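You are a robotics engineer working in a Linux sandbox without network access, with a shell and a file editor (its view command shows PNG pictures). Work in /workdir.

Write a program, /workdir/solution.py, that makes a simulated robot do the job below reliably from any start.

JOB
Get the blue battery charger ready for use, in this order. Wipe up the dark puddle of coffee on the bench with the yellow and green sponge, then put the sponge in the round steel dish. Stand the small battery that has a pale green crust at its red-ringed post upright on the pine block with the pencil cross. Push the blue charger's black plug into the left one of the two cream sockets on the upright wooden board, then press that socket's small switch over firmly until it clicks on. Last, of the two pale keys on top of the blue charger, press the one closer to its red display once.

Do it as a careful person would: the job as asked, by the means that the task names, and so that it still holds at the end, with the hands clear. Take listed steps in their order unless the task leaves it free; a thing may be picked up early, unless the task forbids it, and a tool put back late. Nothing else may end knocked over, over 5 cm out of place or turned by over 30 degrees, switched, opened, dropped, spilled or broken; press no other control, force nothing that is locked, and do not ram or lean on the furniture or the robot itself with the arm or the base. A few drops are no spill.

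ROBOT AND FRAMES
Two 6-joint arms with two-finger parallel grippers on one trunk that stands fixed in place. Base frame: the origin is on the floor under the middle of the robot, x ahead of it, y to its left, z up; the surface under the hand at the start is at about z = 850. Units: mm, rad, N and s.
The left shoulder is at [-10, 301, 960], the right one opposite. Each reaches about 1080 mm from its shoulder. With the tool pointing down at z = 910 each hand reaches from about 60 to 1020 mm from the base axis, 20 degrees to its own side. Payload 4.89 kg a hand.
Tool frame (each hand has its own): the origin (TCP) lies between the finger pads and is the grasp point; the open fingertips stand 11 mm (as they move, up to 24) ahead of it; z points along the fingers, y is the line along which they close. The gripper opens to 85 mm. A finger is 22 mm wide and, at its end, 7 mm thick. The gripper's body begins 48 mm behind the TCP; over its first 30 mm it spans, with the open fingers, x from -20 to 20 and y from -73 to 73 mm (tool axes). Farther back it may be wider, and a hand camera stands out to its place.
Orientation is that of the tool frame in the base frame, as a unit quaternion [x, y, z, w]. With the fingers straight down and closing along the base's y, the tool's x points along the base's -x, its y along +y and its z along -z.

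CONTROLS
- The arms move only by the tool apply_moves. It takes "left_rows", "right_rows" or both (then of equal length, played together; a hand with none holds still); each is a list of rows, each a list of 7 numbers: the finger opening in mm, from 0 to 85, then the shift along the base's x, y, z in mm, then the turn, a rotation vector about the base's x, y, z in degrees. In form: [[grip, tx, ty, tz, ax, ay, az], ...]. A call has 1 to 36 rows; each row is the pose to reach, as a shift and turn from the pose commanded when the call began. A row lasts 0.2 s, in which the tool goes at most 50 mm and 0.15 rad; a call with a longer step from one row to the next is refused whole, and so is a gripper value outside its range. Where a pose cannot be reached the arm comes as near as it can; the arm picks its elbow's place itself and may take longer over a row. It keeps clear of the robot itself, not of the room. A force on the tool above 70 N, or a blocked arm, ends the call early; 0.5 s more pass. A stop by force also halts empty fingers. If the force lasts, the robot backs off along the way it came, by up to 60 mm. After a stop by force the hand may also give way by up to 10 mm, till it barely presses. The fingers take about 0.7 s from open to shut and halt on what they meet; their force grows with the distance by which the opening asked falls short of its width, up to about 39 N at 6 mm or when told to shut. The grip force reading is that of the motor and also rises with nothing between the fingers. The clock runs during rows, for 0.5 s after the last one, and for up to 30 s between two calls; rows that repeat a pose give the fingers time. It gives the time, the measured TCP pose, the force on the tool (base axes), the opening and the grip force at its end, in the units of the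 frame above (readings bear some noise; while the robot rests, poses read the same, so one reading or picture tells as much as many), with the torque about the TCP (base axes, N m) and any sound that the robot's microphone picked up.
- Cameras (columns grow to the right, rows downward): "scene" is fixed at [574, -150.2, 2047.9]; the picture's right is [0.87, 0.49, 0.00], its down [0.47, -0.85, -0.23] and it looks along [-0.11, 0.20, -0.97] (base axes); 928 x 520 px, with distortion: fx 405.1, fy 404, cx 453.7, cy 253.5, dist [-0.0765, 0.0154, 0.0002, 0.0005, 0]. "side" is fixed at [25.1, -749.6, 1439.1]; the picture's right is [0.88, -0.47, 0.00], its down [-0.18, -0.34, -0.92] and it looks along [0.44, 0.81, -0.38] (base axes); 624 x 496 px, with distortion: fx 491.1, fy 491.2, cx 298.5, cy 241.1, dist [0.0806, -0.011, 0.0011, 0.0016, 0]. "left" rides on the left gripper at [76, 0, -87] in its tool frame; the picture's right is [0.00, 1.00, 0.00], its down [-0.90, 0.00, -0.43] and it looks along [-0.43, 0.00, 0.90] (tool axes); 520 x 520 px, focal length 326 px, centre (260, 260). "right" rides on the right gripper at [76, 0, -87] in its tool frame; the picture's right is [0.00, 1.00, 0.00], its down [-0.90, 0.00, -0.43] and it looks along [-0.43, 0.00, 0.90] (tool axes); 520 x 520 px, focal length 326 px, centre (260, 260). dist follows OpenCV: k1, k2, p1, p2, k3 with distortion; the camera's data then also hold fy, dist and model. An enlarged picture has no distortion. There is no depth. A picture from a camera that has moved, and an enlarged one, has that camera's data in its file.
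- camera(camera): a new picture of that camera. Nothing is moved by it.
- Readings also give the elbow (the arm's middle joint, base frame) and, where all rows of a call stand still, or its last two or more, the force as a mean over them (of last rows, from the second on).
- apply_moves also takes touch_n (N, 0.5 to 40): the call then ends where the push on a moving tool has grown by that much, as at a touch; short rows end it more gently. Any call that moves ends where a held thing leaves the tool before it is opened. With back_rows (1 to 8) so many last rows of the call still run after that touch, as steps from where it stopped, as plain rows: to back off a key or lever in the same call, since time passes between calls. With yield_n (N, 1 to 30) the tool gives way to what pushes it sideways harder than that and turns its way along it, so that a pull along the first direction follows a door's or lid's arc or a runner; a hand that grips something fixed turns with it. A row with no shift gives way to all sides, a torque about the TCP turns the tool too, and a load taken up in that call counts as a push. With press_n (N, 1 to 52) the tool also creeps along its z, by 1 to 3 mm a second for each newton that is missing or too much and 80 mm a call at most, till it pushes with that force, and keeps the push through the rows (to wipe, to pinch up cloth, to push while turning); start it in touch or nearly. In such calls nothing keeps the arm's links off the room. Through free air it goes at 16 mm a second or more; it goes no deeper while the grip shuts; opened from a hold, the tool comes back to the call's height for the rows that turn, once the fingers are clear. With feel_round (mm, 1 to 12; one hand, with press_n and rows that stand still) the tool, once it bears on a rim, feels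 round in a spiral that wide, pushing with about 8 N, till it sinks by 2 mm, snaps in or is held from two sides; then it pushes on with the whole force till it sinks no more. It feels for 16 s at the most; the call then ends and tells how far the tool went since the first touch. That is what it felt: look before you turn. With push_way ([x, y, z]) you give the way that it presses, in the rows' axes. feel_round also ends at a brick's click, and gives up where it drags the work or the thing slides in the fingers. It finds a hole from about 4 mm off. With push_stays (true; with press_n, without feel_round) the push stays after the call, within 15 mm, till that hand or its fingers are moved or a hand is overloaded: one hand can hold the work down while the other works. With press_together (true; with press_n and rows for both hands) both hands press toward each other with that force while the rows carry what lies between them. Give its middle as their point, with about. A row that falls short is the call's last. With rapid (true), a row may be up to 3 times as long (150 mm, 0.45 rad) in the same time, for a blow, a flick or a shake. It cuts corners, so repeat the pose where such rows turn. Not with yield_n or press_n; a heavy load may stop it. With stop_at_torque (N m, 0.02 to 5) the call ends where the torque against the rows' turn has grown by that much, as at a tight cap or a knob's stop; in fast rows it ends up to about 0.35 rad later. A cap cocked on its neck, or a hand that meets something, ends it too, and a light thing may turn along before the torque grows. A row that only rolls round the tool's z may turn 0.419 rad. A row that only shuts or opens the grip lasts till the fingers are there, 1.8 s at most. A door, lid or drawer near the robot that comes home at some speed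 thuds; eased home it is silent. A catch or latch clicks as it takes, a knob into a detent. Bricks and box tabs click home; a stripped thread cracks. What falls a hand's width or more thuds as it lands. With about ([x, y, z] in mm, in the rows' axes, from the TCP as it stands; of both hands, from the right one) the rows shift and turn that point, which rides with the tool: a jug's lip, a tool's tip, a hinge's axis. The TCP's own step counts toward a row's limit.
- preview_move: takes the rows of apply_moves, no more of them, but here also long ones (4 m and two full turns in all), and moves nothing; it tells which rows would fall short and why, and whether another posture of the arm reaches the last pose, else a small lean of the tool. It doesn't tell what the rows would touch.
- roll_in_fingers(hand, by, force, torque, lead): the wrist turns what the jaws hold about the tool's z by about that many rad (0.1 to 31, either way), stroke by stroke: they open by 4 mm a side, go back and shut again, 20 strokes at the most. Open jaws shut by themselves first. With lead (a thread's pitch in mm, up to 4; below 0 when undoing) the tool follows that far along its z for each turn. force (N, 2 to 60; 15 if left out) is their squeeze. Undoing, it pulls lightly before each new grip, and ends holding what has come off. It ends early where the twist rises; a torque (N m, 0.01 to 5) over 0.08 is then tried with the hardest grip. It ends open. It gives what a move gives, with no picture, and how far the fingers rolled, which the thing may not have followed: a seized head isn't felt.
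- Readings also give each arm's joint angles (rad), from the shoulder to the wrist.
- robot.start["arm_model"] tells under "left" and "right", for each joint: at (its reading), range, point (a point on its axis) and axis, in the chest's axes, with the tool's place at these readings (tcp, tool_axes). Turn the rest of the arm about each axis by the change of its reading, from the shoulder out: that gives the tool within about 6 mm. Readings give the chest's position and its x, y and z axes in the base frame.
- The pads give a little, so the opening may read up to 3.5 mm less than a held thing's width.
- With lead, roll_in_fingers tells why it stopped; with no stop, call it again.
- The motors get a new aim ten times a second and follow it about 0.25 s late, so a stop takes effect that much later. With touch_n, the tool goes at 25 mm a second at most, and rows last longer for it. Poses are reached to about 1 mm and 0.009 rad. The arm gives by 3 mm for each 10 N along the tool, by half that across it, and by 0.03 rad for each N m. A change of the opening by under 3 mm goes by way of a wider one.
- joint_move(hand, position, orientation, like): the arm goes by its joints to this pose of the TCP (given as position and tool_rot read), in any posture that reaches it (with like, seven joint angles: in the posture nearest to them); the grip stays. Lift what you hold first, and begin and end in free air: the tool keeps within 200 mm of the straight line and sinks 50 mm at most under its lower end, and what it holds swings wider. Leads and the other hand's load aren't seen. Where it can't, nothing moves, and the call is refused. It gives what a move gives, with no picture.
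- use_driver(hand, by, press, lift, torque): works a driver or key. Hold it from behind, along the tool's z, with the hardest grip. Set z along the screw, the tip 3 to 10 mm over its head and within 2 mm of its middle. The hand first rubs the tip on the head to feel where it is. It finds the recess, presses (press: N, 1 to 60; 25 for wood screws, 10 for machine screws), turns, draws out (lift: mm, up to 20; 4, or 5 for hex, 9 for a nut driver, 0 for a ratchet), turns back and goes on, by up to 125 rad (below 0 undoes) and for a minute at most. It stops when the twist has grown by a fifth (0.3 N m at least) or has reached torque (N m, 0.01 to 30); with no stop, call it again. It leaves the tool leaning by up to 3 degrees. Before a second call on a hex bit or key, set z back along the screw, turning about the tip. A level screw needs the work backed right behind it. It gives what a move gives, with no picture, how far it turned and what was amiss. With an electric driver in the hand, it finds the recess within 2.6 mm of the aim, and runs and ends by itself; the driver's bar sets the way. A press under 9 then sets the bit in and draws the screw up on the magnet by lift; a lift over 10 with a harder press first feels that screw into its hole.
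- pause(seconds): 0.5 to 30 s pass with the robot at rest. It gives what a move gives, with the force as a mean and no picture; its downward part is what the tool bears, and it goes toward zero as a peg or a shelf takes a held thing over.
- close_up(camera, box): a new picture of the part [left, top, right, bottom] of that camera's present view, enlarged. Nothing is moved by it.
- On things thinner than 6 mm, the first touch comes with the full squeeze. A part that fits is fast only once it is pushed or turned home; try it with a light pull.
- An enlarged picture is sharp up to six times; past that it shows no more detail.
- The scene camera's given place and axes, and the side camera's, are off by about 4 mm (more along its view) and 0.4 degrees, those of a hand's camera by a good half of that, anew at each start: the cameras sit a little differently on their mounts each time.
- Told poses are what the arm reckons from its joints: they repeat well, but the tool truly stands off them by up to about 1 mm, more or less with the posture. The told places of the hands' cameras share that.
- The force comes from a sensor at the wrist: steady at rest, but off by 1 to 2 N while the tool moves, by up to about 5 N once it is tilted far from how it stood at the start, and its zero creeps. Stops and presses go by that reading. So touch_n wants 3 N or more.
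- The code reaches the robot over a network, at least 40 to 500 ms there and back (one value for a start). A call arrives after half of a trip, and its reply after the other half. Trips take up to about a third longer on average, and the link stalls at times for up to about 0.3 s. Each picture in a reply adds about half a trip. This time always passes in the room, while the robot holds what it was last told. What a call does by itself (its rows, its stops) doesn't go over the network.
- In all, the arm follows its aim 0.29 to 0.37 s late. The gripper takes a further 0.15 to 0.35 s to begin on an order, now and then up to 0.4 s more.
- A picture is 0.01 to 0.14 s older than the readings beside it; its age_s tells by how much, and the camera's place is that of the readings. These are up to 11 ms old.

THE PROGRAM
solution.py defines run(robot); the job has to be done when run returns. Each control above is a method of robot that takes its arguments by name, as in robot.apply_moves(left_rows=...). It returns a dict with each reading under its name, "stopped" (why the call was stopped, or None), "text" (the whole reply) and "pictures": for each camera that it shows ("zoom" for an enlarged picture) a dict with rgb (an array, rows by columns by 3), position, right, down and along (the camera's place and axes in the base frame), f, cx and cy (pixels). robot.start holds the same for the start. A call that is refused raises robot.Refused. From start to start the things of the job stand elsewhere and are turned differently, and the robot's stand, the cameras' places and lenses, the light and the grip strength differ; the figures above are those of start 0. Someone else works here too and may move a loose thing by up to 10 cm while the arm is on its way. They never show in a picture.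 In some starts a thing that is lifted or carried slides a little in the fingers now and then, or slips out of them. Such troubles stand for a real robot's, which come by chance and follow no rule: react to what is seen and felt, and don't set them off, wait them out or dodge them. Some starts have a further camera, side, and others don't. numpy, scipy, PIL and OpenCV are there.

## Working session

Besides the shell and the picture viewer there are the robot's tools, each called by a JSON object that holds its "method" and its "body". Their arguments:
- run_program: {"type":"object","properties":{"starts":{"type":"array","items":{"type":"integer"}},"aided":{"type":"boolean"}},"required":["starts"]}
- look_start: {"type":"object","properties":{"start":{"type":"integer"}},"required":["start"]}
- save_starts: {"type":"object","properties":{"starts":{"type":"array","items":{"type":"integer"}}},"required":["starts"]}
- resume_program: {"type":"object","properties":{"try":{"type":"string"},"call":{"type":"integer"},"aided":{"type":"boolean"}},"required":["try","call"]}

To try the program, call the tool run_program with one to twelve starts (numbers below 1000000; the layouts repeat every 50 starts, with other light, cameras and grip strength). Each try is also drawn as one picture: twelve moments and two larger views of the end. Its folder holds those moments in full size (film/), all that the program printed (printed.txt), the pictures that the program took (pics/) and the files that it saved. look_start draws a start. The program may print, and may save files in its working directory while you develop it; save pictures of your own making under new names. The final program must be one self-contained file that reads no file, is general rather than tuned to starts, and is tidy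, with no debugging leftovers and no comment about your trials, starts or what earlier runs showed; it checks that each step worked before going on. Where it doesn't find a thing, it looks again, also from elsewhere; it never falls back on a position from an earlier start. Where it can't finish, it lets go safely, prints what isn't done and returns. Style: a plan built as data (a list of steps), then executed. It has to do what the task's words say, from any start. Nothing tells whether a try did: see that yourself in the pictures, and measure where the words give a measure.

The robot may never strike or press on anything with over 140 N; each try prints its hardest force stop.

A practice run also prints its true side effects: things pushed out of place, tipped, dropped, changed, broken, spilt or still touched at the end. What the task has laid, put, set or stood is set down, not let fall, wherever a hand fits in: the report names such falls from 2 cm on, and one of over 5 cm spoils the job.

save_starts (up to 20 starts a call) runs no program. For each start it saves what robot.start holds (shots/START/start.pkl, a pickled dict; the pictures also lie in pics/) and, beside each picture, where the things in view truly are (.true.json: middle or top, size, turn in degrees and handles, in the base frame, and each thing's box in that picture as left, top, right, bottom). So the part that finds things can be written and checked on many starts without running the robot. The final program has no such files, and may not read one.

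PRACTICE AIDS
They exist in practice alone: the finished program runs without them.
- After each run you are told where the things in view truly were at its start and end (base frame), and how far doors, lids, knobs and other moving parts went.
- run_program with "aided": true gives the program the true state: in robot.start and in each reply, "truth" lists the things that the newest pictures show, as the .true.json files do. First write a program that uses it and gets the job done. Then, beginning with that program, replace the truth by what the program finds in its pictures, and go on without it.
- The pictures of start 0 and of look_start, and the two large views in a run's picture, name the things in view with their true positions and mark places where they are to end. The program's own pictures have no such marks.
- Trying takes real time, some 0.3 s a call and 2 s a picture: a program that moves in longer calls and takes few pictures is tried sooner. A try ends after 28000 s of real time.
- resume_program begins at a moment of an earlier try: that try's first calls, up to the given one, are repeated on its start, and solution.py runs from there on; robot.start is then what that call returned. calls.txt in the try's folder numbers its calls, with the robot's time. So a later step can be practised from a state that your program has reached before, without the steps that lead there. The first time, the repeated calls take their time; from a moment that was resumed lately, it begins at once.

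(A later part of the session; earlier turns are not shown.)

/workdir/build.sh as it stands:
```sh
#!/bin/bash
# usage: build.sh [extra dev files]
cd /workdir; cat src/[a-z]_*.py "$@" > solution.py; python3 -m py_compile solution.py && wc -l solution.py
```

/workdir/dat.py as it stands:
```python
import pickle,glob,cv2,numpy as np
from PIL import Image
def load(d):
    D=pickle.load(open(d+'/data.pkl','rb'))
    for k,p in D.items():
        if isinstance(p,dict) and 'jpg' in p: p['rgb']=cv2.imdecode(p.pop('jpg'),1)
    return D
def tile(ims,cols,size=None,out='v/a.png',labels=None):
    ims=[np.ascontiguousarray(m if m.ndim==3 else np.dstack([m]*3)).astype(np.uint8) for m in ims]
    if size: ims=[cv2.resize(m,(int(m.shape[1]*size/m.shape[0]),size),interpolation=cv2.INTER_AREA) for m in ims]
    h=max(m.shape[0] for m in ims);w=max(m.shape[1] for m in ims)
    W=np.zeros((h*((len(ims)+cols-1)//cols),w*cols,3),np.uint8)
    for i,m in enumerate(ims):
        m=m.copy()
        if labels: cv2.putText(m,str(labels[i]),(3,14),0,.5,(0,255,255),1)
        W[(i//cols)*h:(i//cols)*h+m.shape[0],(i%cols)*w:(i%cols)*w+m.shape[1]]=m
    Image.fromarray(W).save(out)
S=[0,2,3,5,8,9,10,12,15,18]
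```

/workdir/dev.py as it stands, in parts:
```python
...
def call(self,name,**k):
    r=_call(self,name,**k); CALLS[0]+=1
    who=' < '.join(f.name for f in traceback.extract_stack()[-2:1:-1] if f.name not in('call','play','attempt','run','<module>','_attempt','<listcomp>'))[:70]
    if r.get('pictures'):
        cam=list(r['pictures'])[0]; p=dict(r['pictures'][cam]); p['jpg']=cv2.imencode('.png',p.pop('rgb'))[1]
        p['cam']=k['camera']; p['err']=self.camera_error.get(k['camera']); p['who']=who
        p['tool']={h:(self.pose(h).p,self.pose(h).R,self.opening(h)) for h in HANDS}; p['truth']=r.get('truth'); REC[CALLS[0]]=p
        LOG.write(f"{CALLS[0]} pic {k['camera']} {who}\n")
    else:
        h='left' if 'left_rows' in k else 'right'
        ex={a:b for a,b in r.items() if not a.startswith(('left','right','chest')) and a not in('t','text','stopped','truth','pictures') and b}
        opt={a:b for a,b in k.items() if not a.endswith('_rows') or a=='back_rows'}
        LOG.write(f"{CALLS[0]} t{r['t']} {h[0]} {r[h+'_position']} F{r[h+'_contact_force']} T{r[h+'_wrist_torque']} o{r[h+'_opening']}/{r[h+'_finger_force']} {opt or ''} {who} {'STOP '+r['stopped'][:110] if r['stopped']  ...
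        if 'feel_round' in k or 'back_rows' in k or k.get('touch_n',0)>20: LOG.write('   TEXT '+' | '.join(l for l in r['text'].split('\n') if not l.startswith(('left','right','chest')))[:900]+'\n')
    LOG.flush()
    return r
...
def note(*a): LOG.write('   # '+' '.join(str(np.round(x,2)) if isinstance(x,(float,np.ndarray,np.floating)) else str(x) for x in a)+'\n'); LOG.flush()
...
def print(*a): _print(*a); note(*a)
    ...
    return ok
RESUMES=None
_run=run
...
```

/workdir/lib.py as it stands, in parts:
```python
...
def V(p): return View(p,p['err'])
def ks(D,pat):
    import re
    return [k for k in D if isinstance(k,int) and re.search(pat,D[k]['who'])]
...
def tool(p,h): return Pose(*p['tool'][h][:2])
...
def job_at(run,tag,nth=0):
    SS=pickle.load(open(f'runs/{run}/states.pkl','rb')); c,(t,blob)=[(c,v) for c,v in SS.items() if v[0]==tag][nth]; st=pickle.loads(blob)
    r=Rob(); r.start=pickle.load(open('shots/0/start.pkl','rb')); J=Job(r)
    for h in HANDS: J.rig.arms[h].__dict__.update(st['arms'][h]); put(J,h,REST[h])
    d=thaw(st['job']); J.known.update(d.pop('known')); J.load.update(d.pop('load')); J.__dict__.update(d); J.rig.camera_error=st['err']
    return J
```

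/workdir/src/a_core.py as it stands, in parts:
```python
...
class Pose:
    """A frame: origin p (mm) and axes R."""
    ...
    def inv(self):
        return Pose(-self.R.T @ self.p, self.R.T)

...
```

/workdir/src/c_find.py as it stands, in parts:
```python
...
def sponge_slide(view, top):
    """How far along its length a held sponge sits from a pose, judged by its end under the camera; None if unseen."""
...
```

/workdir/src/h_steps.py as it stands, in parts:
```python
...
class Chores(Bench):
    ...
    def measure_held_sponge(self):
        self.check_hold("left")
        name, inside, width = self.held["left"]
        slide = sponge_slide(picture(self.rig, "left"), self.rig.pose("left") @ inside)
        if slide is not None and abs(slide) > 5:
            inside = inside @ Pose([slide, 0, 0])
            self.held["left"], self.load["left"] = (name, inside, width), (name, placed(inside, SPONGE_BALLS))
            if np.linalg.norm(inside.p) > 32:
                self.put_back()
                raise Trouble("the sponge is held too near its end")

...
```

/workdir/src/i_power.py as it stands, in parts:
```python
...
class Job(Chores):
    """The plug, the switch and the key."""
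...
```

```bash
cd /workdir && cat > t13.py <<'E'
from lib import *
ims=[]
for s in (0,1,2,4,5,9,10,12,15,18):
    run=f'009_start{s}'; D=load('runs/'+run); J=job_at(run,'stow_sponge')
    inside=J.held['left'][1]
    for k in ks(D,'still_wet')[-2:]:
        p=D[k]; top=tool(p,'left')@inside; v=V(p); t=[x for x in p['truth'] if 'sponge' in x['name']]
        res=[sponge_slide(v,top@Pose([d,0,0])) for d in (0,20,-20)]
        tr=None
        if t: 
            t=t[0]; c=np.array(t.get('middle') or t.get('top')); tr=top.inv()(c).round(1)
        print(s,k,[None if r is None else round(r,1) for r in res],tr,inside.p.round(1))
    ims.append(p['rgb'])
tile(ims,5,200)
E
python3 t13.py
```

```text
Traceback (most recent call last):
  File "/workdir/t13.py", line 11, in <module>
    t=t[0]; c=np.array(t.get('middle') or t.get('top')); tr=top.inv()(c).round(1)
                                                            ~~~~~~~~~^^^
  File "<string>", line 72, in __call__
ValueError: matmul: Input operand 0 does not have enough dimensions (has 0, gufunc core with signature (n?,k),(k,m?)->(n?,m?) requires 1)
```

View /workdir/v/a.png

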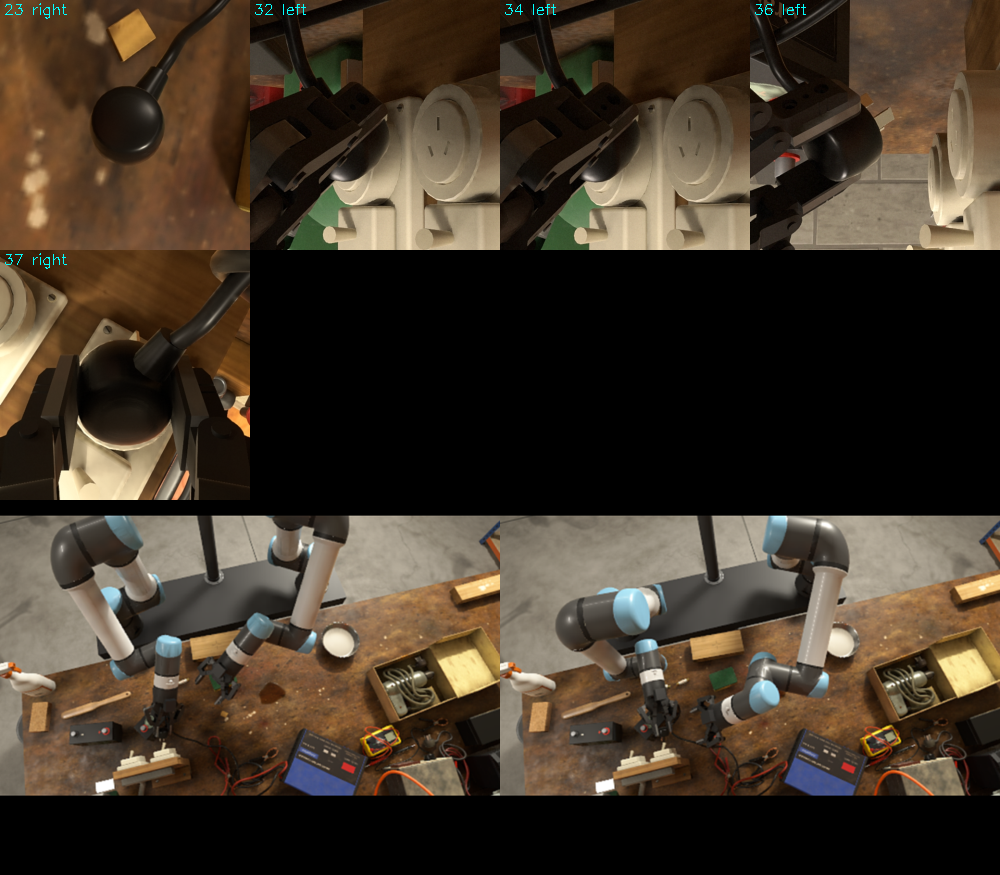

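```bash
cd /workdir && sed -i "s/c=np.array(t.get('middle') or t.get('top'))/c=np.array([v for kk,v in t.items() if kk.startswith(('middle','top','centre','position')) and np.size(v)==3][0])/; s/        tr=None/        tr=None\n        if s==0: print(t)/" t13.py && python3 t13.py
```

```text
[{'name': 'sponge', 'centre': [524.0, 98.0, 993.0], 'corners': [[568.0, 68.0, 979.0], [567.0, 130.0, 981.0], [481.0, 130.0, 981.0], [481.0, 67.0, 980.0]], 'top_z': 1012.0}]
0 40 [np.float64(3.5), np.float64(-16.5), np.float64(23.5)] [ -2.8   0.5 -20.8] [-0.1 -0.   0.8]
[{'name': 'sponge', 'centre': [620.0, 98.0, 994.0], 'corners': [[664.0, 68.0, 980.0], [664.0, 130.0, 982.0], [577.0, 130.0, 982.0], [577.0, 67.0, 981.0]], 'top_z': 1013.0}]
0 42 [np.float64(3.5), np.float64(-16.5), np.float64(23.5)] [ -2.5   0.6 -20.6] [-0.1 -0.   0.8]
1 39 [np.float64(2.5), np.float64(-17.5), np.float64(22.5)] [ -5.1  -1.1 -19.8] [ 0.8 -1.1 -0.1]
1 41 [np.float64(2.5), np.float64(-17.5), np.float64(22.5)] [ -4.8  -0.4 -19. ] [ 0.8 -1.1 -0.1]
2 26 [np.float64(2.5), np.float64(-17.5), np.float64(22.5)] [ -3.1   0.5 -19.8] [ 0.3 -0.3  1.5]
2 28 [np.float64(2.5), np.float64(-17.5), np.float64(22.5)] [ -2.5  -0.3 -19. ] [ 0.3 -0.3  1.5]
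4 27 [np.float64(0.5), np.float64(-19.5), np.float64(20.5)] [ -3.4  -0.2 -19.8] [ 0.6 -0.4  1.1]
4 29 [np.float64(0.5), np.float64(-19.5), np.float64(20.5)] [ -3.2  -0.7 -19.3] [ 0.6 -0.4  1.1]
5 25 [np.float64(-2.5), np.float64(-22.5), np.float64(17.5)] [  1.8  -0.6 -20.3] [0.3 0.1 0.9]
5 27 [np.float64(-2.5), np.float64(-22.5), np.float64(17.5)] [  2.6  -0.8 -19.8] [0.3 0.1 0.9]
9 27 [np.float64(2.5), np.float64(-17.5), np.float64(22.5)] [ -2.1  -0.5 -20. ] [ 0.5 -0.2  1.8]
9 29 [np.float64(2.5), np.float64(-17.5), np.float64(22.5)] [ -2.7  -0.4 -19.4] [ 0.5 -0.2  1.8]
10 27 [np.float64(1.5), np.float64(-18.5), np.float64(21.5)] [ -4.1  -0.9 -19. ] [ 0.7 -0.5  1. ]
10 29 [np.float64(1.5), np.float64(-18.5), np.float64(21.5)] [ -4.8  -0.7 -18.9] [ 0.7 -0.5  1. ]
12 26 [np.float64(2.5), np.float64(-17.5), np.float64(22.5)] [ -4.1  -1.  -20. ] [1.2 0.  0.1]
12 28 [np.float64(2.5), np.float64(-17.5), np.float64(22.5)] [ -4.2  -1.  -19.6] [1.2 0.  0.1]
15 25 [np.float64(-1.5), np.float64(-21.5), np.float64(18.5)] [  3.3  -1.1 -19.8] [0.1 0.9 0.2]
15 27 [np.float64(-1.5), np.float64(-21.5), np.float64(18.5)] [  3.1  -0.6 -19.5] [0.1 0.9 0.2]
18 25 [np.float64(-2.5), np.float64(-22.5), np.float64(17.5)] [  4.1  -0.6 -19.3] [0.6 0.5 0.9]
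18 27 [np.float64(-2.5), np.float64(-22.5), np.float64(17.5)] [  4.1  -0.8 -18.8] [0.6 0.5 0.9]
```

```bash
cd /workdir && sed -i 's/abs(slide) > 5:/abs(slide) > 7:/' src/h_steps.py && python3 - <<'E'
s=open('dev.py').read()
s=s.replace("RESUMES=None",'''def _noted(f,n):
    def g(*a,**k):
        r=f(*a,**k); note(n,r.p if isinstance(r,Pose) else r); return r
    return g
plug_shift=_noted(plug_shift,'SHIFT'); sponge_slide=_noted(sponge_slide,'SLIDE')
Job.ease_pins_in=_noted(Job.ease_pins_in,'DEPTH'); Job.slots_by_plug=_noted(Job.slots_by_plug,'AIM')
RESUMES=None''')
s=s.replace("'_attempt','<listcomp>')","'_attempt','<listcomp>','g','move','travel')")
open('dev.py','w').write(s)
E
./build.sh dev.py
```

```text
2159 solution.py
```

{"method": "run_program", "body": {"starts": [3,6,7,8,11,13,14,16,17,19,62,51], "aided": true}}

```text
start 3: the program ran to its end; ended at 455 s after 180 calls; force stops 0; side effects: none; picture: runs/014_start3/film.png
truly, at the start (base frame, mm): sponge middle [284.0, 411.0, 866.0]; steel parts dish middle [448.0, 388.0, 871.0], turned 100.0 degrees; gate battery middle [495.0, -240.0, 897.0], turned -87.0 degrees; marked pine block middle [370.0, -23.0, 867.0], turned 0.0 degrees; blue charger plug middle [553.0, 86.0, 871.0], turned 165.0 degrees; inner bench outlet middle [648.0, -200.0, 1003.0], turned -90.0 degrees; inner bench outlet switch middle [625.0, -195.0, 1033.0], turned to 0.0 degrees (shut 0.0, open 48.0); rate key middle [781.0, 324.0, 940.0], slid to -0.0 (shut 0.0, open 2.0); blue charger mains cord middle [700.0, 186.0, 921.0]; outer bench outlet switch middle [625.0, -295.0, 1033.0], turned to 0.0 degrees (shut 0.0, open 48.0); start key middle [764.0, 303.0, 940.0], slid to -0.0 (shut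 0.0, open 2.0); cartridge fuse middle [384.0, -120.0, 857.0], turned -80.0 degrees; cartridge fuse middle [384.0, -195.0, 857.0], turned -105.0 degrees
truly, at the end (base frame, mm): sponge middle [453.0, 386.0, 880.0]; steel parts dish middle [448.0, 388.0, 871.0], turned 100.0 degrees; gate battery middle [374.0, -24.0, 932.0], turned 0.0 degrees; marked pine block middle [370.0, -23.0, 867.0], turned 0.0 degrees; blue charger plug middle [625.0, -200.0, 980.0], turned -91.0 degrees; inner bench outlet middle [648.0, -200.0, 1003.0], turned -90.0 degrees; inner bench outlet switch middle [625.0, -205.0, 1033.0], turned to 48.0 degrees (shut 0.0, open 48.0); rate key middle [781.0, 324.0, 940.0], slid to -0.0 (shut 0.0, open 2.0); spray bottle trigger middle [275.0, -623.0, 1075.0], turned to -0.0 degrees (shut 0.0, open 20.0); outer bench outlet switch middle [625.0, -295.0, 1033.0], turned to 0.0 degrees (shut 0.0, open 48.0); wire brush middle [400.0, -450.0, 870.0], turned -85.0 degrees; alarm battery middle [510.0, -450.0, 897.0], turned -98.0 degrees; degreaser spray middle [275.0, -660.0, 985.0], turned -90.0 degrees
truly, parts that move: inner bench outlet switch turns from 0 (shut) to 48 (open) degrees: 0 at the start, 0 to 48 on the way, 48 at the end; rate key slides from 0 (shut) to 2 (open) mm: -0 at the start, -0 to -0 on the way, -0 at the end; outer bench outlet switch turns from 0 (shut) to 48 (open) degrees: 0 at the start, 0 to 0 on the way, 0 at the end; start key slides from 0 (shut) to 2 (open) mm: -0 at the start, -0 to -0 on the way, -0 at the end; blue charger black clamp lever turns from 0 (shut) to 28 (open) degrees: -0 at the start, -0 to -0 on the way, -0 at the end; blue charger red clamp lever turns from 0 (shut) to 28 (open) degrees: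 -0 at the start, -0 to -0 on the way, -0 at the end; multimeter dial turns from 0 (shut) to 180 (open) degrees: 0 at the start, 0 to 0 on the way, 0 at the end; spray bottle trigger turns from 0 (shut) to 20 (open) degrees: -0 at the start, -0 to -0 on the way, -0 at the end
Trying to push the plug into the left socket: 48.0 is not a number from 0.5 to 40.
Trying to push the plug into the left socket: 48.0 is not a number from 0.5 to 40.
Trying to push the plug into the left socket: 48.0 is not a number from 0.5 to 40.
Trying to push the plug into the left socket: 48.0 is not a number from 0.5 to 40.
The job is done.

start 6: the program ran to its end; ended at 727 s after 338 calls; force stops 0; side effects: none; picture: runs/014_start6/film.png
truly, at the start (base frame, mm): sponge middle [260.0, 322.0, 866.0]; steel parts dish middle [398.0, 499.0, 871.0], turned 4.0 degrees; gate battery middle [479.0, -206.0, 897.0], turned 93.0 degrees; marked pine block middle [302.0, 49.0, 867.0], turned -145.0 degrees; blue charger plug middle [539.0, 23.0, 871.0], turned 118.0 degrees; inner bench outlet middle [648.0, -250.0, 1003.0], turned -90.0 degrees; inner bench outlet switch middle [625.0, -245.0, 1033.0], turned to 0.0 degrees (shut 0.0, open 48.0); rate key middle [781.0, 274.0, 940.0], slid to -0.0 (shut 0.0, open 2.0); cartridge fuse middle [384.0, -170.0, 857.0], turned -80.0 degrees; outer bench outlet switch middle [625.0, -345.0, 1033.0], turned to 0.0 degrees (shut 0.0, open 48.0); cartridge fuse middle [384.0, -245.0, 857.0], turned -105.0 degrees; wood chip middle [543.0, -45.0, 852.0], turned -120.0 degrees
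truly, at the end (base frame, mm): sponge middle [399.0, 499.0, 880.0]; steel parts dish middle [398.0, 499.0, 871.0], turned 4.0 degrees; gate battery middle [301.0, 50.0, 932.0], turned 36.0 degrees; marked pine block middle [302.0, 49.0, 867.0], turned -145.0 degrees; blue charger plug middle [625.0, -250.0, 979.0], turned -90.0 degrees; inner bench outlet middle [648.0, -250.0, 1003.0], turned -90.0 degrees; inner bench outlet switch middle [625.0, -255.0, 1033.0], turned to 48.0 degrees (shut 0.0, open 48.0); rate key middle [781.0, 274.0, 940.0], slid to -0.0 (shut 0.0, open 2.0); spray bottle trigger middle [275.0, -673.0, 1075.0], turned to -0.0 degrees (shut 0.0, open 20.0); outer bench outlet switch middle [625.0, -345.0, 1033.0], turned to 0.0 degrees (shut 0.0, open 48.0); wire brush middle [400.0, -500.0, 870.0], turned -85.0 degrees; alarm battery middle [510.0, -500.0, 897.0], turned -98.0 degrees; degreaser spray middle [275.0, -710.0, 985.0], turned -90.0 degrees; cartridge fuse middle [384.0, -245.0, 857.0], turned -105.0 degrees
truly, parts that move: inner bench outlet switch turns from 0 (shut) to 48 (open) degrees: 0 at the start, 0 to 48 on the way, 48 at the end; rate key slides from 0 (shut) to 2 (open) mm: -0 at the start, -0 to -0 on the way, -0 at the end; outer bench outlet switch turns from 0 (shut) to 48 (open) degrees: 0 at the start, 0 to 0 on the way, 0 at the end; start key slides from 0 (shut) to 2 (open) mm: -0 at the start, -0 to -0 on the way, -0 at the end; blue charger black clamp lever turns from 0 (shut) to 28 (open) degrees: -0 at the start, -0 to -0 on the way, -0 at the end; blue charger red clamp lever turns from 0 (shut) to 28 (open) degrees: -0 at the start, -0 to -0 on the way, -0 at the end; drill trigger slides from 0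 (shut) to 7 (open) mm: -0 at the start, -0 to -0 on the way, -0 at the end; drill chuck turns from 0 (shut) to 360 (open) degrees: 0 at the start, 0 to 0 on the way, 0 at the end
Trying to push the plug into the left socket: the pins did not go into the slots.
Trying to push the plug into the left socket: the pins did not go into the slots.
Trying to push the plug into the left socket: the pins did not go into the slots.
Trying to push the plug into the left socket: the pins did not go into the slots.
Trying to push the plug into the left socket: the pins did not go into the slots.
Trying to push the plug into the left socket: the pins did not go into the slots.
Trying to push the plug into the left socket: the pins did not go into the slots.
Trying to push the plug into the left socket: the pins did not go into the slots.
The job is done.

start 7: the program ran to its end; ended at 333 s after 149 calls; force stops 0; side effects: none; picture: runs/014_start7/film.png
truly, at the start (base frame, mm): sponge middle [324.0, 211.0, 866.0]; steel parts dish middle [377.0, 418.0, 871.0], turned -135.0 degrees; gate battery middle [495.0, -177.0, 897.0], turned 69.0 degrees; marked pine block middle [369.0, 19.0, 867.0], turned -24.0 degrees; blue charger plug middle [558.0, 88.0, 871.0], turned 46.0 degrees; inner bench outlet middle [648.0, -200.0, 1003.0], turned -90.0 degrees; inner bench outlet switch middle [625.0, -195.0, 1033.0], turned to 0.0 degrees (shut 0.0, open 48.0); rate key middle [781.0, 324.0, 940.0], slid to -0.0 (shut 0.0, open 2.0); outer bench outlet switch middle [625.0, -295.0, 1033.0], turned to 0.0 degrees (shut 0.0, open 48.0); cartridge fuse middle [384.0, -120.0, 857.0], turned -80.0 degrees; cartridge fuse middle [384.0, -195.0, 857.0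], turned -105.0 degrees
truly, at the end (base frame, mm): sponge middle [381.0, 416.0, 880.0]; steel parts dish middle [377.0, 418.0, 871.0], turned -135.0 degrees; gate battery middle [371.0, 17.0, 932.0], turned 156.0 degrees; marked pine block middle [369.0, 19.0, 867.0], turned -24.0 degrees; blue charger plug middle [625.0, -200.0, 979.0], turned -90.0 degrees; inner bench outlet middle [648.0, -200.0, 1003.0], turned -90.0 degrees; inner bench outlet switch middle [625.0, -205.0, 1033.0], turned to 48.0 degrees (shut 0.0, open 48.0); rate key middle [781.0, 324.0, 940.0], slid to -0.0 (shut 0.0, open 2.0); spray bottle trigger middle [275.0, -623.0, 1075.0], turned to -0.0 degrees (shut 0.0, open 20.0); outer bench outlet switch middle [625.0, -295.0, 1033.0], turned to 0.0 degrees (shut 0.0, open 48.0); wire brush middle [400.0, -450.0, 870.0], turned -85.0 degrees; alarm battery middle [510.0, -450.0, 897.0], turned -98.0 degrees; degreaser spray middle [275.0, -660.0, 985.0], turned -90.0 degrees
truly, parts that move: inner bench outlet switch turns from 0 (shut) to 48 (open) degrees: 0 at the start, 0 to 48 on the way, 48 at the end; rate key slides from 0 (shut) to 2 (open) mm: -0 at the start, -0 to -0 on the way, -0 at the end; outer bench outlet switch turns from 0 (shut) to 48 (open) degrees: 0 at the start, 0 to 0 on the way, 0 at the end; start key slides from 0 (shut) to 2 (open) mm: -0 at the start, -0 to -0 on the way, -0 at the end; blue charger black clamp lever turns from 0 (shut) to 28 (open) degrees: -0 at the start, -0 to -0 on the way, -0 at the end; blue charger red clamp lever turns from 0 (shut) to 28 (open) degrees: -0 at the start, -0 to -0 on the way, -0 at the end; multimeter dial turns from 0 (shut) to 180 (open) degrees: 0 at the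 start, 0 to 0 on the way, 0 at the end; spray bottle trigger turns from 0 (shut) to 20 (open) degrees: -0 at the start, -0 to -0 on the way, -0 at the end
Trying to push the plug into the left socket: 48.0 is not a number from 0.5 to 40.
The job is done.

start 8: the program ran to its end; ended at 417 s after 198 calls; force stops 0; side effects: none; picture: runs/014_start8/film.png
truly, at the start (base frame, mm): sponge middle [394.0, 221.0, 866.0]; steel parts dish middle [315.0, 524.0, 871.0], turned 143.0 degrees; gate battery middle [496.0, -120.0, 897.0], turned -104.0 degrees; marked pine block middle [332.0, 61.0, 867.0], turned -154.0 degrees; blue charger plug middle [498.0, 4.0, 871.0], turned 176.0 degrees; inner bench outlet middle [648.0, -200.0, 1003.0], turned -90.0 degrees; inner bench outlet switch middle [625.0, -195.0, 1033.0], turned to 0.0 degrees (shut 0.0, open 48.0); rate key middle [781.0, 324.0, 940.0], slid to -0.0 (shut 0.0, open 2.0); outer bench outlet switch middle [625.0, -295.0, 1033.0], turned to 0.0 degrees (shut 0.0, open 48.0)
truly, at the end (base frame, mm): sponge middle [318.0, 523.0, 880.0]; steel parts dish middle [315.0, 524.0, 871.0], turned 143.0 degrees; gate battery middle [329.0, 59.0, 932.0], turned -154.0 degrees; marked pine block middle [332.0, 61.0, 867.0], turned -154.0 degrees; blue charger plug middle [625.0, -200.0, 980.0], turned -91.0 degrees; inner bench outlet middle [648.0, -200.0, 1003.0], turned -90.0 degrees; inner bench outlet switch middle [625.0, -205.0, 1033.0], turned to 48.0 degrees (shut 0.0, open 48.0); rate key middle [781.0, 324.0, 940.0], slid to -0.0 (shut 0.0, open 2.0); spray bottle trigger middle [275.0, -623.0, 1075.0], turned to -0.0 degrees (shut 0.0, open 20.0); outer bench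 outlet switch middle [625.0, -295.0, 1033.0], turned to 0.0 degrees (shut 0.0, open 48.0); wire brush middle [400.0, -450.0, 870.0], turned -85.0 degrees; alarm battery middle [510.0, -450.0, 897.0], turned -98.0 degrees; degreaser spray middle [275.0, -660.0, 985.0], turned -90.0 degrees
truly, parts that move: inner bench outlet switch turns from 0 (shut) to 48 (open) degrees: 0 at the start, 0 to 48 on the way, 48 at the end; rate key slides from 0 (shut) to 2 (open) mm: -0 at the start, -0 to -0 on the way, -0 at the end; outer bench outlet switch turns from 0 (shut) to 48 (open) degrees: 0 at the start, 0 to 0 on the way, 0 at the end; start key slides from 0 (shut) to 2 (open) mm: -0 at the start, -0 to -0 on the way, -0 at the end; blue charger black clamp lever turns from 0 (shut) to 28 (open) degrees: -0 at the start, -0 to -0 on the way, -0 at the end; blue charger red clamp lever turns from 0 (shut) to 28 (open) degrees: -0 at the start, -0 to -0 on the way, -0 at the end; drill trigger slides from 0 (shut) to 7 (open) mm: -0 at the start, -0 to -0 on the way, -0 at the end; drill chuck turns from 0 (shut) to 360 (open) degrees: 0 at the start, 0 to 0 on the way, 0 at the end
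Trying to push the plug into the left socket: 48.0 is not a number from 0.5 to 40.
Trying to push the plug into the left socket: 48.0 is not a number from 0.5 to 40.
Trying to push the plug into the left socket: 48.0 is not a number from 0.5 to 40.
Trying to push the plug into the left socket: 48.0 is not a number from 0.5 to 40.
Trying to push the plug into the left socket: 48.0 is not a number from 0.5 to 40.
Trying to push the plug into the left socket: 48.0 is not a number from 0.5 to 40.
The job is done.

start 11: the program ran to its end; ended at 495 s after 231 calls; force stops 0; side effects: none; picture: runs/014_start11/film.png
truly, at the start (base frame, mm): sponge middle [349.0, 224.0, 866.0]; steel parts dish middle [348.0, 439.0, 871.0], turned 144.0 degrees; gate battery middle [501.0, -275.0, 897.0], turned 92.0 degrees; marked pine block middle [444.0, 4.0, 867.0], turned -174.0 degrees; blue charger plug middle [574.0, -104.0, 871.0], turned -139.0 degrees; inner bench outlet middle [698.0, -250.0, 1003.0], turned -90.0 degrees; inner bench outlet switch middle [675.0, -245.0, 1033.0], turned to 0.0 degrees (shut 0.0, open 48.0); rate key middle [831.0, 274.0, 940.0], slid to -0.0 (shut 0.0, open 2.0); outer bench outlet switch middle [675.0, -345.0, 1033.0], turned to 0.0 degrees (shut 0.0, open 48.0); cartridge fuse middle [434.0, -170.0, 857.0], turned -80.0 degrees; cartridge fuse middle [434.0, -245.0, 857.0], turned -105.0 degrees; wood chip middle [593.0, -45.0, 852.0], turned -120.0 degrees
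truly, at the end (base frame, mm): sponge middle [351.0, 438.0, 880.0]; steel parts dish middle [348.0, 439.0, 871.0], turned 144.0 degrees; gate battery middle [501.0, -275.0, 897.0], turned 92.0 degrees; marked pine block middle [444.0, 4.0, 867.0], turned -174.0 degrees; blue charger plug middle [574.0, -104.0, 871.0], turned -139.0 degrees; inner bench outlet middle [698.0, -250.0, 1003.0], turned -90.0 degrees; inner bench outlet switch middle [675.0, -245.0, 1033.0], turned to 0.0 degrees (shut 0.0, open 48.0); rate key middle [831.0, 274.0, 940.0], slid to -0.0 (shut 0.0, open 2.0); outer bench outlet switch middle [675.0, -345.0, 1033.0], turned to 0.0 degrees (shut 0.0, open 48.0); wire brush middle [450.0, -500.0, 870.0], turned -85.0 degrees; alarm battery middle [560.0, -500.0, 897.0], turned -98.0 degrees; degreaser spray middle [325.0, -710.0, 985.0], turned -90.0 degrees; cartridge fuse middle [434.0, -245.0, 857.0], turned -105.0 degrees
truly, parts that move: inner bench outlet switch turns from 0 (shut) to 48 (open) degrees: 0 at the start, 0 to 0 on the way, 0 at the end; rate key slides from 0 (shut) to 2 (open) mm: -0 at the start, -0 to -0 on the way, -0 at the end; outer bench outlet switch turns from 0 (shut) to 48 (open) degrees: 0 at the start, 0 to 0 on the way, 0 at the end; start key slides from 0 (shut) to 2 (open) mm: -0 at the start, -0 to -0 on the way, -0 at the end; blue charger black clamp lever turns from 0 (shut) to 28 (open) degrees: -0 at the start, -0 to -0 on the way, -0 at the end; blue charger red clamp lever turns from 0 (shut) to 28 (open) degrees: -0 at the start, -0 to -0 on the way, -0 at the end
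Trying to stand the battery on the block: the battery does not stay in its place.
Trying to stand the battery on the block: the battery does not stay in its place.
Trying to stand the battery on the block: the battery does not stay in its place.
Trying to stand the battery on the block: the battery does not stay in its place.
Trying to stand the battery on the block: the battery does not stay in its place.
Trying to stand the battery on the block: the battery does not stay in its place.
Trying to stand the battery on the block: the battery does not stay in its place.
Trying to stand the battery on the block: the battery does not stay in its place.
Not done: stand the battery on the block; push the plug into the left socket; switch the socket on; press the key nearer the display; take the hands clear.

start 13: the program ran to its end; ended at 448 s after 199 calls; force stops 0; side effects: none; picture: runs/014_start13/film.png
truly, at the start (base frame, mm): sponge middle [349.0, 92.0, 866.0]; steel parts dish middle [382.0, 508.0, 871.0], turned -66.0 degrees; gate battery middle [472.0, -233.0, 897.0], turned -78.0 degrees; marked pine block middle [288.0, -69.0, 867.0], turned 83.0 degrees; blue charger plug middle [571.0, 17.0, 871.0], turned -157.0 degrees; inner bench outlet middle [648.0, -250.0, 1003.0], turned -90.0 degrees; inner bench outlet switch middle [625.0, -245.0, 1033.0], turned to 0.0 degrees (shut 0.0, open 48.0); rate key middle [781.0, 274.0, 940.0], slid to -0.0 (shut 0.0, open 2.0); cartridge fuse middle [384.0, -170.0, 857.0], turned -80.0 degrees; outer bench outlet switch middle [625.0, -345.0, 1033.0], turned to 0.0 degrees (shut 0.0, open 48.0); cartridge fuse middle [384.0, -245.0, 857.0], turned -105.0 degrees; wood chip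 middle [543.0, -45.0, 852.0], turned -120.0 degrees; blue charger mains cord middle [649.0, 48.0, 882.0]
truly, at the end (base frame, mm): sponge middle [385.0, 506.0, 880.0]; steel parts dish middle [382.0, 508.0, 871.0], turned -66.0 degrees; gate battery middle [289.0, -69.0, 932.0], turned -97.0 degrees; marked pine block middle [288.0, -69.0, 867.0], turned 83.0 degrees; blue charger plug middle [625.0, -250.0, 979.0], turned -91.0 degrees; inner bench outlet middle [648.0, -250.0, 1003.0], turned -90.0 degrees; inner bench outlet switch middle [625.0, -255.0, 1033.0], turned to 48.0 degrees (shut 0.0, open 48.0); rate key middle [781.0, 274.0, 940.0], slid to -0.0 (shut 0.0, open 2.0); spray bottle trigger middle [275.0, -673.0, 1075.0], turned to -0.0 degrees (shut 0.0, open 20.0); outer bench outlet switch middle [625.0, -345.0, 1033.0], turned to 0.0 degrees (shut 0.0, open 48.0); wire brush middle [400.0, -500.0, 870.0], turned -85.0 degrees; alarm battery middle [510.0, -500.0, 897.0], turned -98.0 degrees; degreaser spray middle [275.0, -710.0, 985.0], turned -90.0 degrees; cartridge fuse middle [384.0, -245.0, 857.0], turned -105.0 degrees
truly, parts that move: inner bench outlet switch turns from 0 (shut) to 48 (open) degrees: 0 at the start, 0 to 48 on the way, 48 at the end; rate key slides from 0 (shut) to 2 (open) mm: -0 at the start, -0 to -0 on the way, -0 at the end; outer bench outlet switch turns from 0 (shut) to 48 (open) degrees: 0 at the start, 0 to 0 on the way, 0 at the end; start key slides from 0 (shut) to 2 (open) mm: -0 at the start, -0 to -0 on the way, -0 at the end; blue charger black clamp lever turns from 0 (shut) to 28 (open) degrees: -0 at the start, -0 to -0 on the way, -0 at the end; blue charger red clamp lever turns from 0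 (shut) to 28 (open) degrees: -0 at the start, -0 to -0 on the way, -0 at the end; drill trigger slides from 0 (shut) to 7 (open) mm: -0 at the start, -0 to -0 on the way, -0 at the end; drill chuck turns from 0 (shut) to 360 (open) degrees: 0 at the start, 0 to 0 on the way, 0 at the end
Trying to push the plug into the left socket: the left hand missed the plug.
Trying to push the plug into the left socket: the left hand missed the plug.
Trying to push the plug into the left socket: 48.0 is not a number from 0.5 to 40.
The job is done.

start 14: the program ran to its end; ended at 289 s after 124 calls; force stops 0; side effects: none; picture: runs/014_start14/film.png
truly, at the start (base frame, mm): sponge middle [336.0, 171.0, 866.0]; steel parts dish middle [366.0, 494.0, 871.0], turned -25.0 degrees; gate battery middle [474.0, -269.0, 897.0], turned -103.0 degrees; marked pine block middle [274.0, -55.0, 867.0], turned -101.0 degrees; blue charger plug middle [478.0, 13.0, 871.0], turned -150.0 degrees; inner bench outlet middle [648.0, -250.0, 1003.0], turned -90.0 degrees; inner bench outlet switch middle [625.0, -245.0, 1033.0], turned to 0.0 degrees (shut 0.0, open 48.0); rate key middle [781.0, 274.0, 940.0], slid to -0.0 (shut 0.0, open 2.0); outer bench outlet switch middle [625.0, -345.0, 1033.0], turned to 0.0 degrees (shut 0.0, open 48.0); cartridge fuse middle [384.0, -170.0, 857.0], turned -80.0 degrees; cartridge fuse middle [384.0, -245.0, 857.0], turned -105.0 degrees; blue charger mains cord middle [621.0, 44.0, 880.0]
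truly, at the end (base frame, mm): sponge middle [369.0, 495.0, 880.0]; steel parts dish middle [366.0, 494.0, 871.0], turned -25.0 degrees; gate battery middle [274.0, -59.0, 932.0], turned -101.0 degrees; marked pine block middle [274.0, -55.0, 867.0], turned -101.0 degrees; blue charger plug middle [625.0, -250.0, 979.0], turned -90.0 degrees; inner bench outlet middle [648.0, -250.0, 1003.0], turned -90.0 degrees; inner bench outlet switch middle [625.0, -255.0, 1033.0], turned to 48.0 degrees (shut 0.0, open 48.0); rate key middle [781.0, 274.0, 940.0], slid to -0.0 (shut 0.0, open 2.0); spray bottle trigger middle [275.0, -673.0, 1075.0], turned to -0.0 degrees (shut 0.0, open 20.0); outer bench outlet switch middle [625.0, -345.0, 1033.0], turned to 0.0 degrees (shut 0.0, open 48.0); wire brush middle [400.0, -500.0, 870.0], turned -85.0 degrees; alarm battery middle [510.0, -500.0, 897.0], turned -98.0 degrees; degreaser spray middle [275.0, -710.0, 985.0], turned -90.0 degrees; cartridge fuse middle [384.0, -245.0, 857.0], turned -105.0 degrees
truly, parts that move: inner bench outlet switch turns from 0 (shut) to 48 (open) degrees: 0 at the start, 0 to 48 on the way, 48 at the end; rate key slides from 0 (shut) to 2 (open) mm: -0 at the start, -0 to -0 on the way, -0 at the end; outer bench outlet switch turns from 0 (shut) to 48 (open) degrees: 0 at the start, 0 to 0 on the way, 0 at the end; start key slides from 0 (shut) to 2 (open) mm: -0 at the start, -0 to -0 on the way, -0 at the end; blue charger black clamp lever turns from 0 (shut) to 28 (open) degrees: -0 at the start, -0 to -0 on the way, -0 at the end; blue charger red clamp lever turns from 0 (shut) to 28 (open) degrees: -0 at the start, -0 to -0 on the way, -0 at the end; drill chuck turns from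 0 (shut) to 360 (open) degrees: 0 at the start, 0 to 0 on the way, 0 at the end; drill trigger slides from 0 (shut) to 7 (open) mm: -0 at the start, -0 to -0 on the way, -0 at the end
The job is done.

start 16: the program ran to its end; ended at 387 s after 175 calls; force stops 0; side effects: none; picture: runs/014_start16/film.png
truly, at the start (base frame, mm): sponge middle [261.0, 244.0, 866.0]; steel parts dish middle [325.0, 397.0, 871.0], turned -89.0 degrees; gate battery middle [473.0, -171.0, 897.0], turned -113.0 degrees; marked pine block middle [317.0, 39.0, 867.0], turned 0.0 degrees; blue charger plug middle [483.0, 51.0, 871.0], turned 161.0 degrees; inner bench outlet middle [648.0, -200.0, 1003.0], turned -90.0 degrees; inner bench outlet switch middle [625.0, -195.0, 1033.0], turned to 0.0 degrees (shut 0.0, open 48.0); rate key middle [781.0, 324.0, 940.0], slid to -0.0 (shut 0.0, open 2.0); outer bench outlet switch middle [625.0, -295.0, 1033.0], turned to 0.0 degrees (shut 0.0, open 48.0); cartridge fuse middle [384.0, -195.0, 857.0], turned -105.0 degrees; cartridge fuse middle [384.0, -120.0, 857.0], turned -80.0 degrees; blue charger mains cord middle [643.0, 172.0, 904.0]; start key middle [764.0, 303.0, 940.0], slid to -0.0 (shut 0.0, open 2.0); wood chip middle [543.0, 5.0, 852.0], turned -120.0 degrees
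truly, at the end (base frame, mm): sponge middle [327.0, 396.0, 880.0]; steel parts dish middle [325.0, 397.0, 871.0], turned -89.0 degrees; gate battery middle [316.0, 40.0, 932.0], turned 180.0 degrees; marked pine block middle [317.0, 39.0, 867.0], turned 0.0 degrees; blue charger plug middle [625.0, -200.0, 979.0], turned -90.0 degrees; inner bench outlet middle [648.0, -200.0, 1003.0], turned -90.0 degrees; inner bench outlet switch middle [625.0, -205.0, 1033.0], turned to 48.0 degrees (shut 0.0, open 48.0); rate key middle [781.0, 324.0, 940.0], slid to -0.0 (shut 0.0, open 2.0); spray bottle trigger middle [275.0, -623.0, 1075.0], turned to -0.0 degrees (shut 0.0, open 20.0); outer bench outlet switch middle [625.0, -295.0, 1033.0], turned to 0.0 degrees (shut 0.0, open 48.0); wire brush middle [400.0, -450.0, 870.0], turned -85.0 degrees; alarm battery middle [510.0, -450.0, 897.0], turned -98.0 degrees; degreaser spray middle [275.0, -660.0, 985.0], turned -90.0 degrees
truly, parts that move: inner bench outlet switch turns from 0 (shut) to 48 (open) degrees: 0 at the start, 0 to 48 on the way, 48 at the end; rate key slides from 0 (shut) to 2 (open) mm: -0 at the start, -0 to -0 on the way, -0 at the end; outer bench outlet switch turns from 0 (shut) to 48 (open) degrees: 0 at the start, 0 to 0 on the way, 0 at the end; start key slides from 0 (shut) to 2 (open) mm: -0 at the start, -0 to -0 on the way, -0 at the end; blue charger black clamp lever turns from 0 (shut) to 28 (open) degrees: -0 at the start, -0 to -0 on the way, -0 at the end; blue charger red clamp lever turns from 0 (shut) to 28 (open) degrees: -0 at the start, -0 to -0 on the way, -0 at the end; drill trigger slides from 0 (shut) to 7 (open) mm: -0 at the start, -0 to -0 on the way, -0 at the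 end; spray bottle trigger turns from 0 (shut) to 20 (open) degrees: -0 at the start, -0 to -0 on the way, -0 at the end
Trying to push the plug into the left socket: 48.0 is not a number from 0.5 to 40.
Trying to push the plug into the left socket: 48.0 is not a number from 0.5 to 40.
Trying to push the plug into the left socket: 48.0 is not a number from 0.5 to 40.
Trying to push the plug into the left socket: 48.0 is not a number from 0.5 to 40.
The job is done.

start 17: the program ran to its end; ended at 386 s after 168 calls; force stops 0; side effects: none; picture: runs/014_start17/film.png
truly, at the start (base frame, mm): sponge middle [350.0, 181.0, 866.0]; steel parts dish middle [445.0, 340.0, 871.0], turned -177.0 degrees; gate battery middle [495.0, -303.0, 897.0], turned -166.0 degrees; marked pine block middle [394.0, -55.0, 867.0], turned 172.0 degrees; blue charger plug middle [550.0, -109.0, 871.0], turned -131.0 degrees; inner bench outlet middle [648.0, -250.0, 1003.0], turned -90.0 degrees; inner bench outlet switch middle [625.0, -245.0, 1033.0], turned to 0.0 degrees (shut 0.0, open 48.0); rate key middle [781.0, 274.0, 940.0], slid to -0.0 (shut 0.0, open 2.0); outer bench outlet switch middle [625.0, -345.0, 1033.0], turned to 0.0 degrees (shut 0.0, open 48.0)
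truly, at the end (base frame, mm): sponge middle [447.0, 339.0, 880.0]; steel parts dish middle [445.0, 340.0, 871.0], turned -177.0 degrees; gate battery middle [393.0, -55.0, 932.0], turned 172.0 degrees; marked pine block middle [394.0, -55.0, 867.0], turned 172.0 degrees; blue charger plug middle [625.0, -250.0, 979.0], turned -90.0 degrees; inner bench outlet middle [648.0, -250.0, 1003.0], turned -90.0 degrees; inner bench outlet switch middle [625.0, -255.0, 1033.0], turned to 48.0 degrees (shut 0.0, open 48.0); rate key middle [781.0, 274.0, 940.0], slid to -0.0 (shut 0.0, open 2.0); outer bench outlet switch middle [625.0, -345.0, 1033.0], turned to 0.0 degrees (shut 0.0, open 48.0); wire brush middle [400.0, -500.0, 870.0], turned -85.0 degrees; alarm battery middle [510.0, -500.0, 897.0], turned -98.0 degrees; degreaser spray middle [275.0, -710.0, 985.0], turned -90.0 degrees; cartridge fuse middle [384.0, -245.0, 857.0], turned -105.0 degrees
truly, parts that move: inner bench outlet switch turns from 0 (shut) to 48 (open) degrees: 0 at the start, 0 to 48 on the way, 48 at the end; rate key slides from 0 (shut) to 2 (open) mm: -0 at the start, -0 to -0 on the way, -0 at the end; outer bench outlet switch turns from 0 (shut) to 48 (open) degrees: 0 at the start, 0 to 0 on the way, 0 at the end; start key slides from 0 (shut) to 2 (open) mm: -0 at the start, -0 to -0 on the way, -0 at the end; blue charger black clamp lever turns from 0 (shut) to 28 (open) degrees: -0 at the start, -0 to -0 on the way, -0 at the end; blue charger red clamp lever turns from 0 (shut) to 28 (open) degrees: -0 at the start, -0 to -0 on the way, -0 at the end; multimeter dial turns from 0 (shut) to 180 (open) degrees: 0 at the start, 0 to 0 on the way, 0 at the end; spray bottle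 trigger turns from 0 (shut) to 20 (open) degrees: -0 at the start, -0 to -0 on the way, -0 at the end
Trying to push the plug into the left socket: 48.0 is not a number from 0.5 to 40.
Trying to push the plug into the left socket: 48.0 is not a number from 0.5 to 40.
The job is done.

start 19: the program ran to its end; ended at 1086 s after 511 calls; force stops 0; side effects: none; picture: runs/014_start19/film.png
truly, at the start (base frame, mm): sponge middle [380.0, 238.0, 866.0]; steel parts dish middle [348.0, 577.0, 871.0], turned -110.0 degrees; gate battery middle [495.0, -290.0, 897.0], turned -87.0 degrees; marked pine block middle [276.0, -91.0, 867.0], turned 91.0 degrees; blue charger plug middle [521.0, -104.0, 871.0], turned -67.0 degrees; inner bench outlet middle [648.0, -250.0, 1003.0], turned -90.0 degrees; inner bench outlet switch middle [625.0, -245.0, 1033.0], turned to 0.0 degrees (shut 0.0, open 48.0); rate key middle [781.0, 274.0, 940.0], slid to -0.0 (shut 0.0, open 2.0)
truly, at the end (base frame, mm): sponge middle [348.0, 573.0, 880.0]; steel parts dish middle [348.0, 577.0, 871.0], turned -110.0 degrees; gate battery middle [276.0, -96.0, 932.0], turned -89.0 degrees; marked pine block middle [276.0, -91.0, 867.0], turned 91.0 degrees; blue charger plug middle [625.0, -250.0, 979.0], turned -90.0 degrees; inner bench outlet middle [648.0, -250.0, 1003.0], turned -90.0 degrees; inner bench outlet switch middle [625.0, -255.0, 1033.0], turned to 48.0 degrees (shut 0.0, open 48.0); rate key middle [781.0, 274.0, 940.0], slid to -0.0 (shut 0.0, open 2.0); spray bottle trigger middle [275.0, -673.0, 1075.0], turned to -0.0 degrees (shut 0.0, open 20.0); outer bench outlet switch middle [625.0, -345.0, 1033.0], turned to 0.0 degrees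 (shut 0.0, open 48.0); wire brush middle [400.0, -500.0, 870.0], turned -85.0 degrees; alarm battery middle [510.0, -500.0, 897.0], turned -98.0 degrees; degreaser spray middle [275.0, -710.0, 985.0], turned -90.0 degrees; cartridge fuse middle [384.0, -245.0, 857.0], turned -105.0 degrees
truly, parts that move: inner bench outlet switch turns from 0 (shut) to 48 (open) degrees: 0 at the start, 0 to 48 on the way, 48 at the end; rate key slides from 0 (shut) to 2 (open) mm: -0 at the start, -0 to -0 on the way, -0 at the end; outer bench outlet switch turns from 0 (shut) to 48 (open) degrees: 0 at the start, 0 to 0 on the way, 0 at the end; start key slides from 0 (shut) to 2 (open) mm: -0 at the start, -0 to -0 on the way, -0 at the end; blue charger black clamp lever turns from 0 (shut) to 28 (open) degrees: -0 at the start, -0 to -0 on the way, -0 at the end; blue charger red clamp lever turns from 0 (shut) to 28 (open) degrees: -0 at the start, -0 to -0 on the way, -0 at the end; drill chuck turns from 0 (shut) to 360 (open) degrees: 0 at the start, 0 to 0 on the way, 0 at the end; drill trigger slides from 0 (shut) to 7 (open) mm: -0 at the start, -0 to -0 on the way, -0 at the end
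Trying to stand the battery on the block: the battery does not stay in its place.
Trying to push the plug into the left socket: the pins did not go into the slots.
Trying to push the plug into the left socket: the pins did not go into the slots.
Trying to push the plug into the left socket: the pins did not go into the slots.
Trying to push the plug into the left socket: the pins did not go into the slots.
Trying to push the plug into the left socket: the pins did not go into the slots.
Trying to push the plug into the left socket: the pins did not go into the slots.
Trying to push the plug into the left socket: the pins did not go into the slots.
Trying to push the plug into the left socket: the pins did not go into the slots.
Trying to push the plug into the left socket: the pins did not go into the slots.
Trying to push the plug into the left socket: the pins did not go into the slots.
Trying to push the plug into the left socket: 48.0 is not a number from 0.5 to 40.
The job is done.

start 62: the program ran to its end; ended at 574 s after 278 calls; force stops 0; side effects: none; picture: runs/014_start62/film.png
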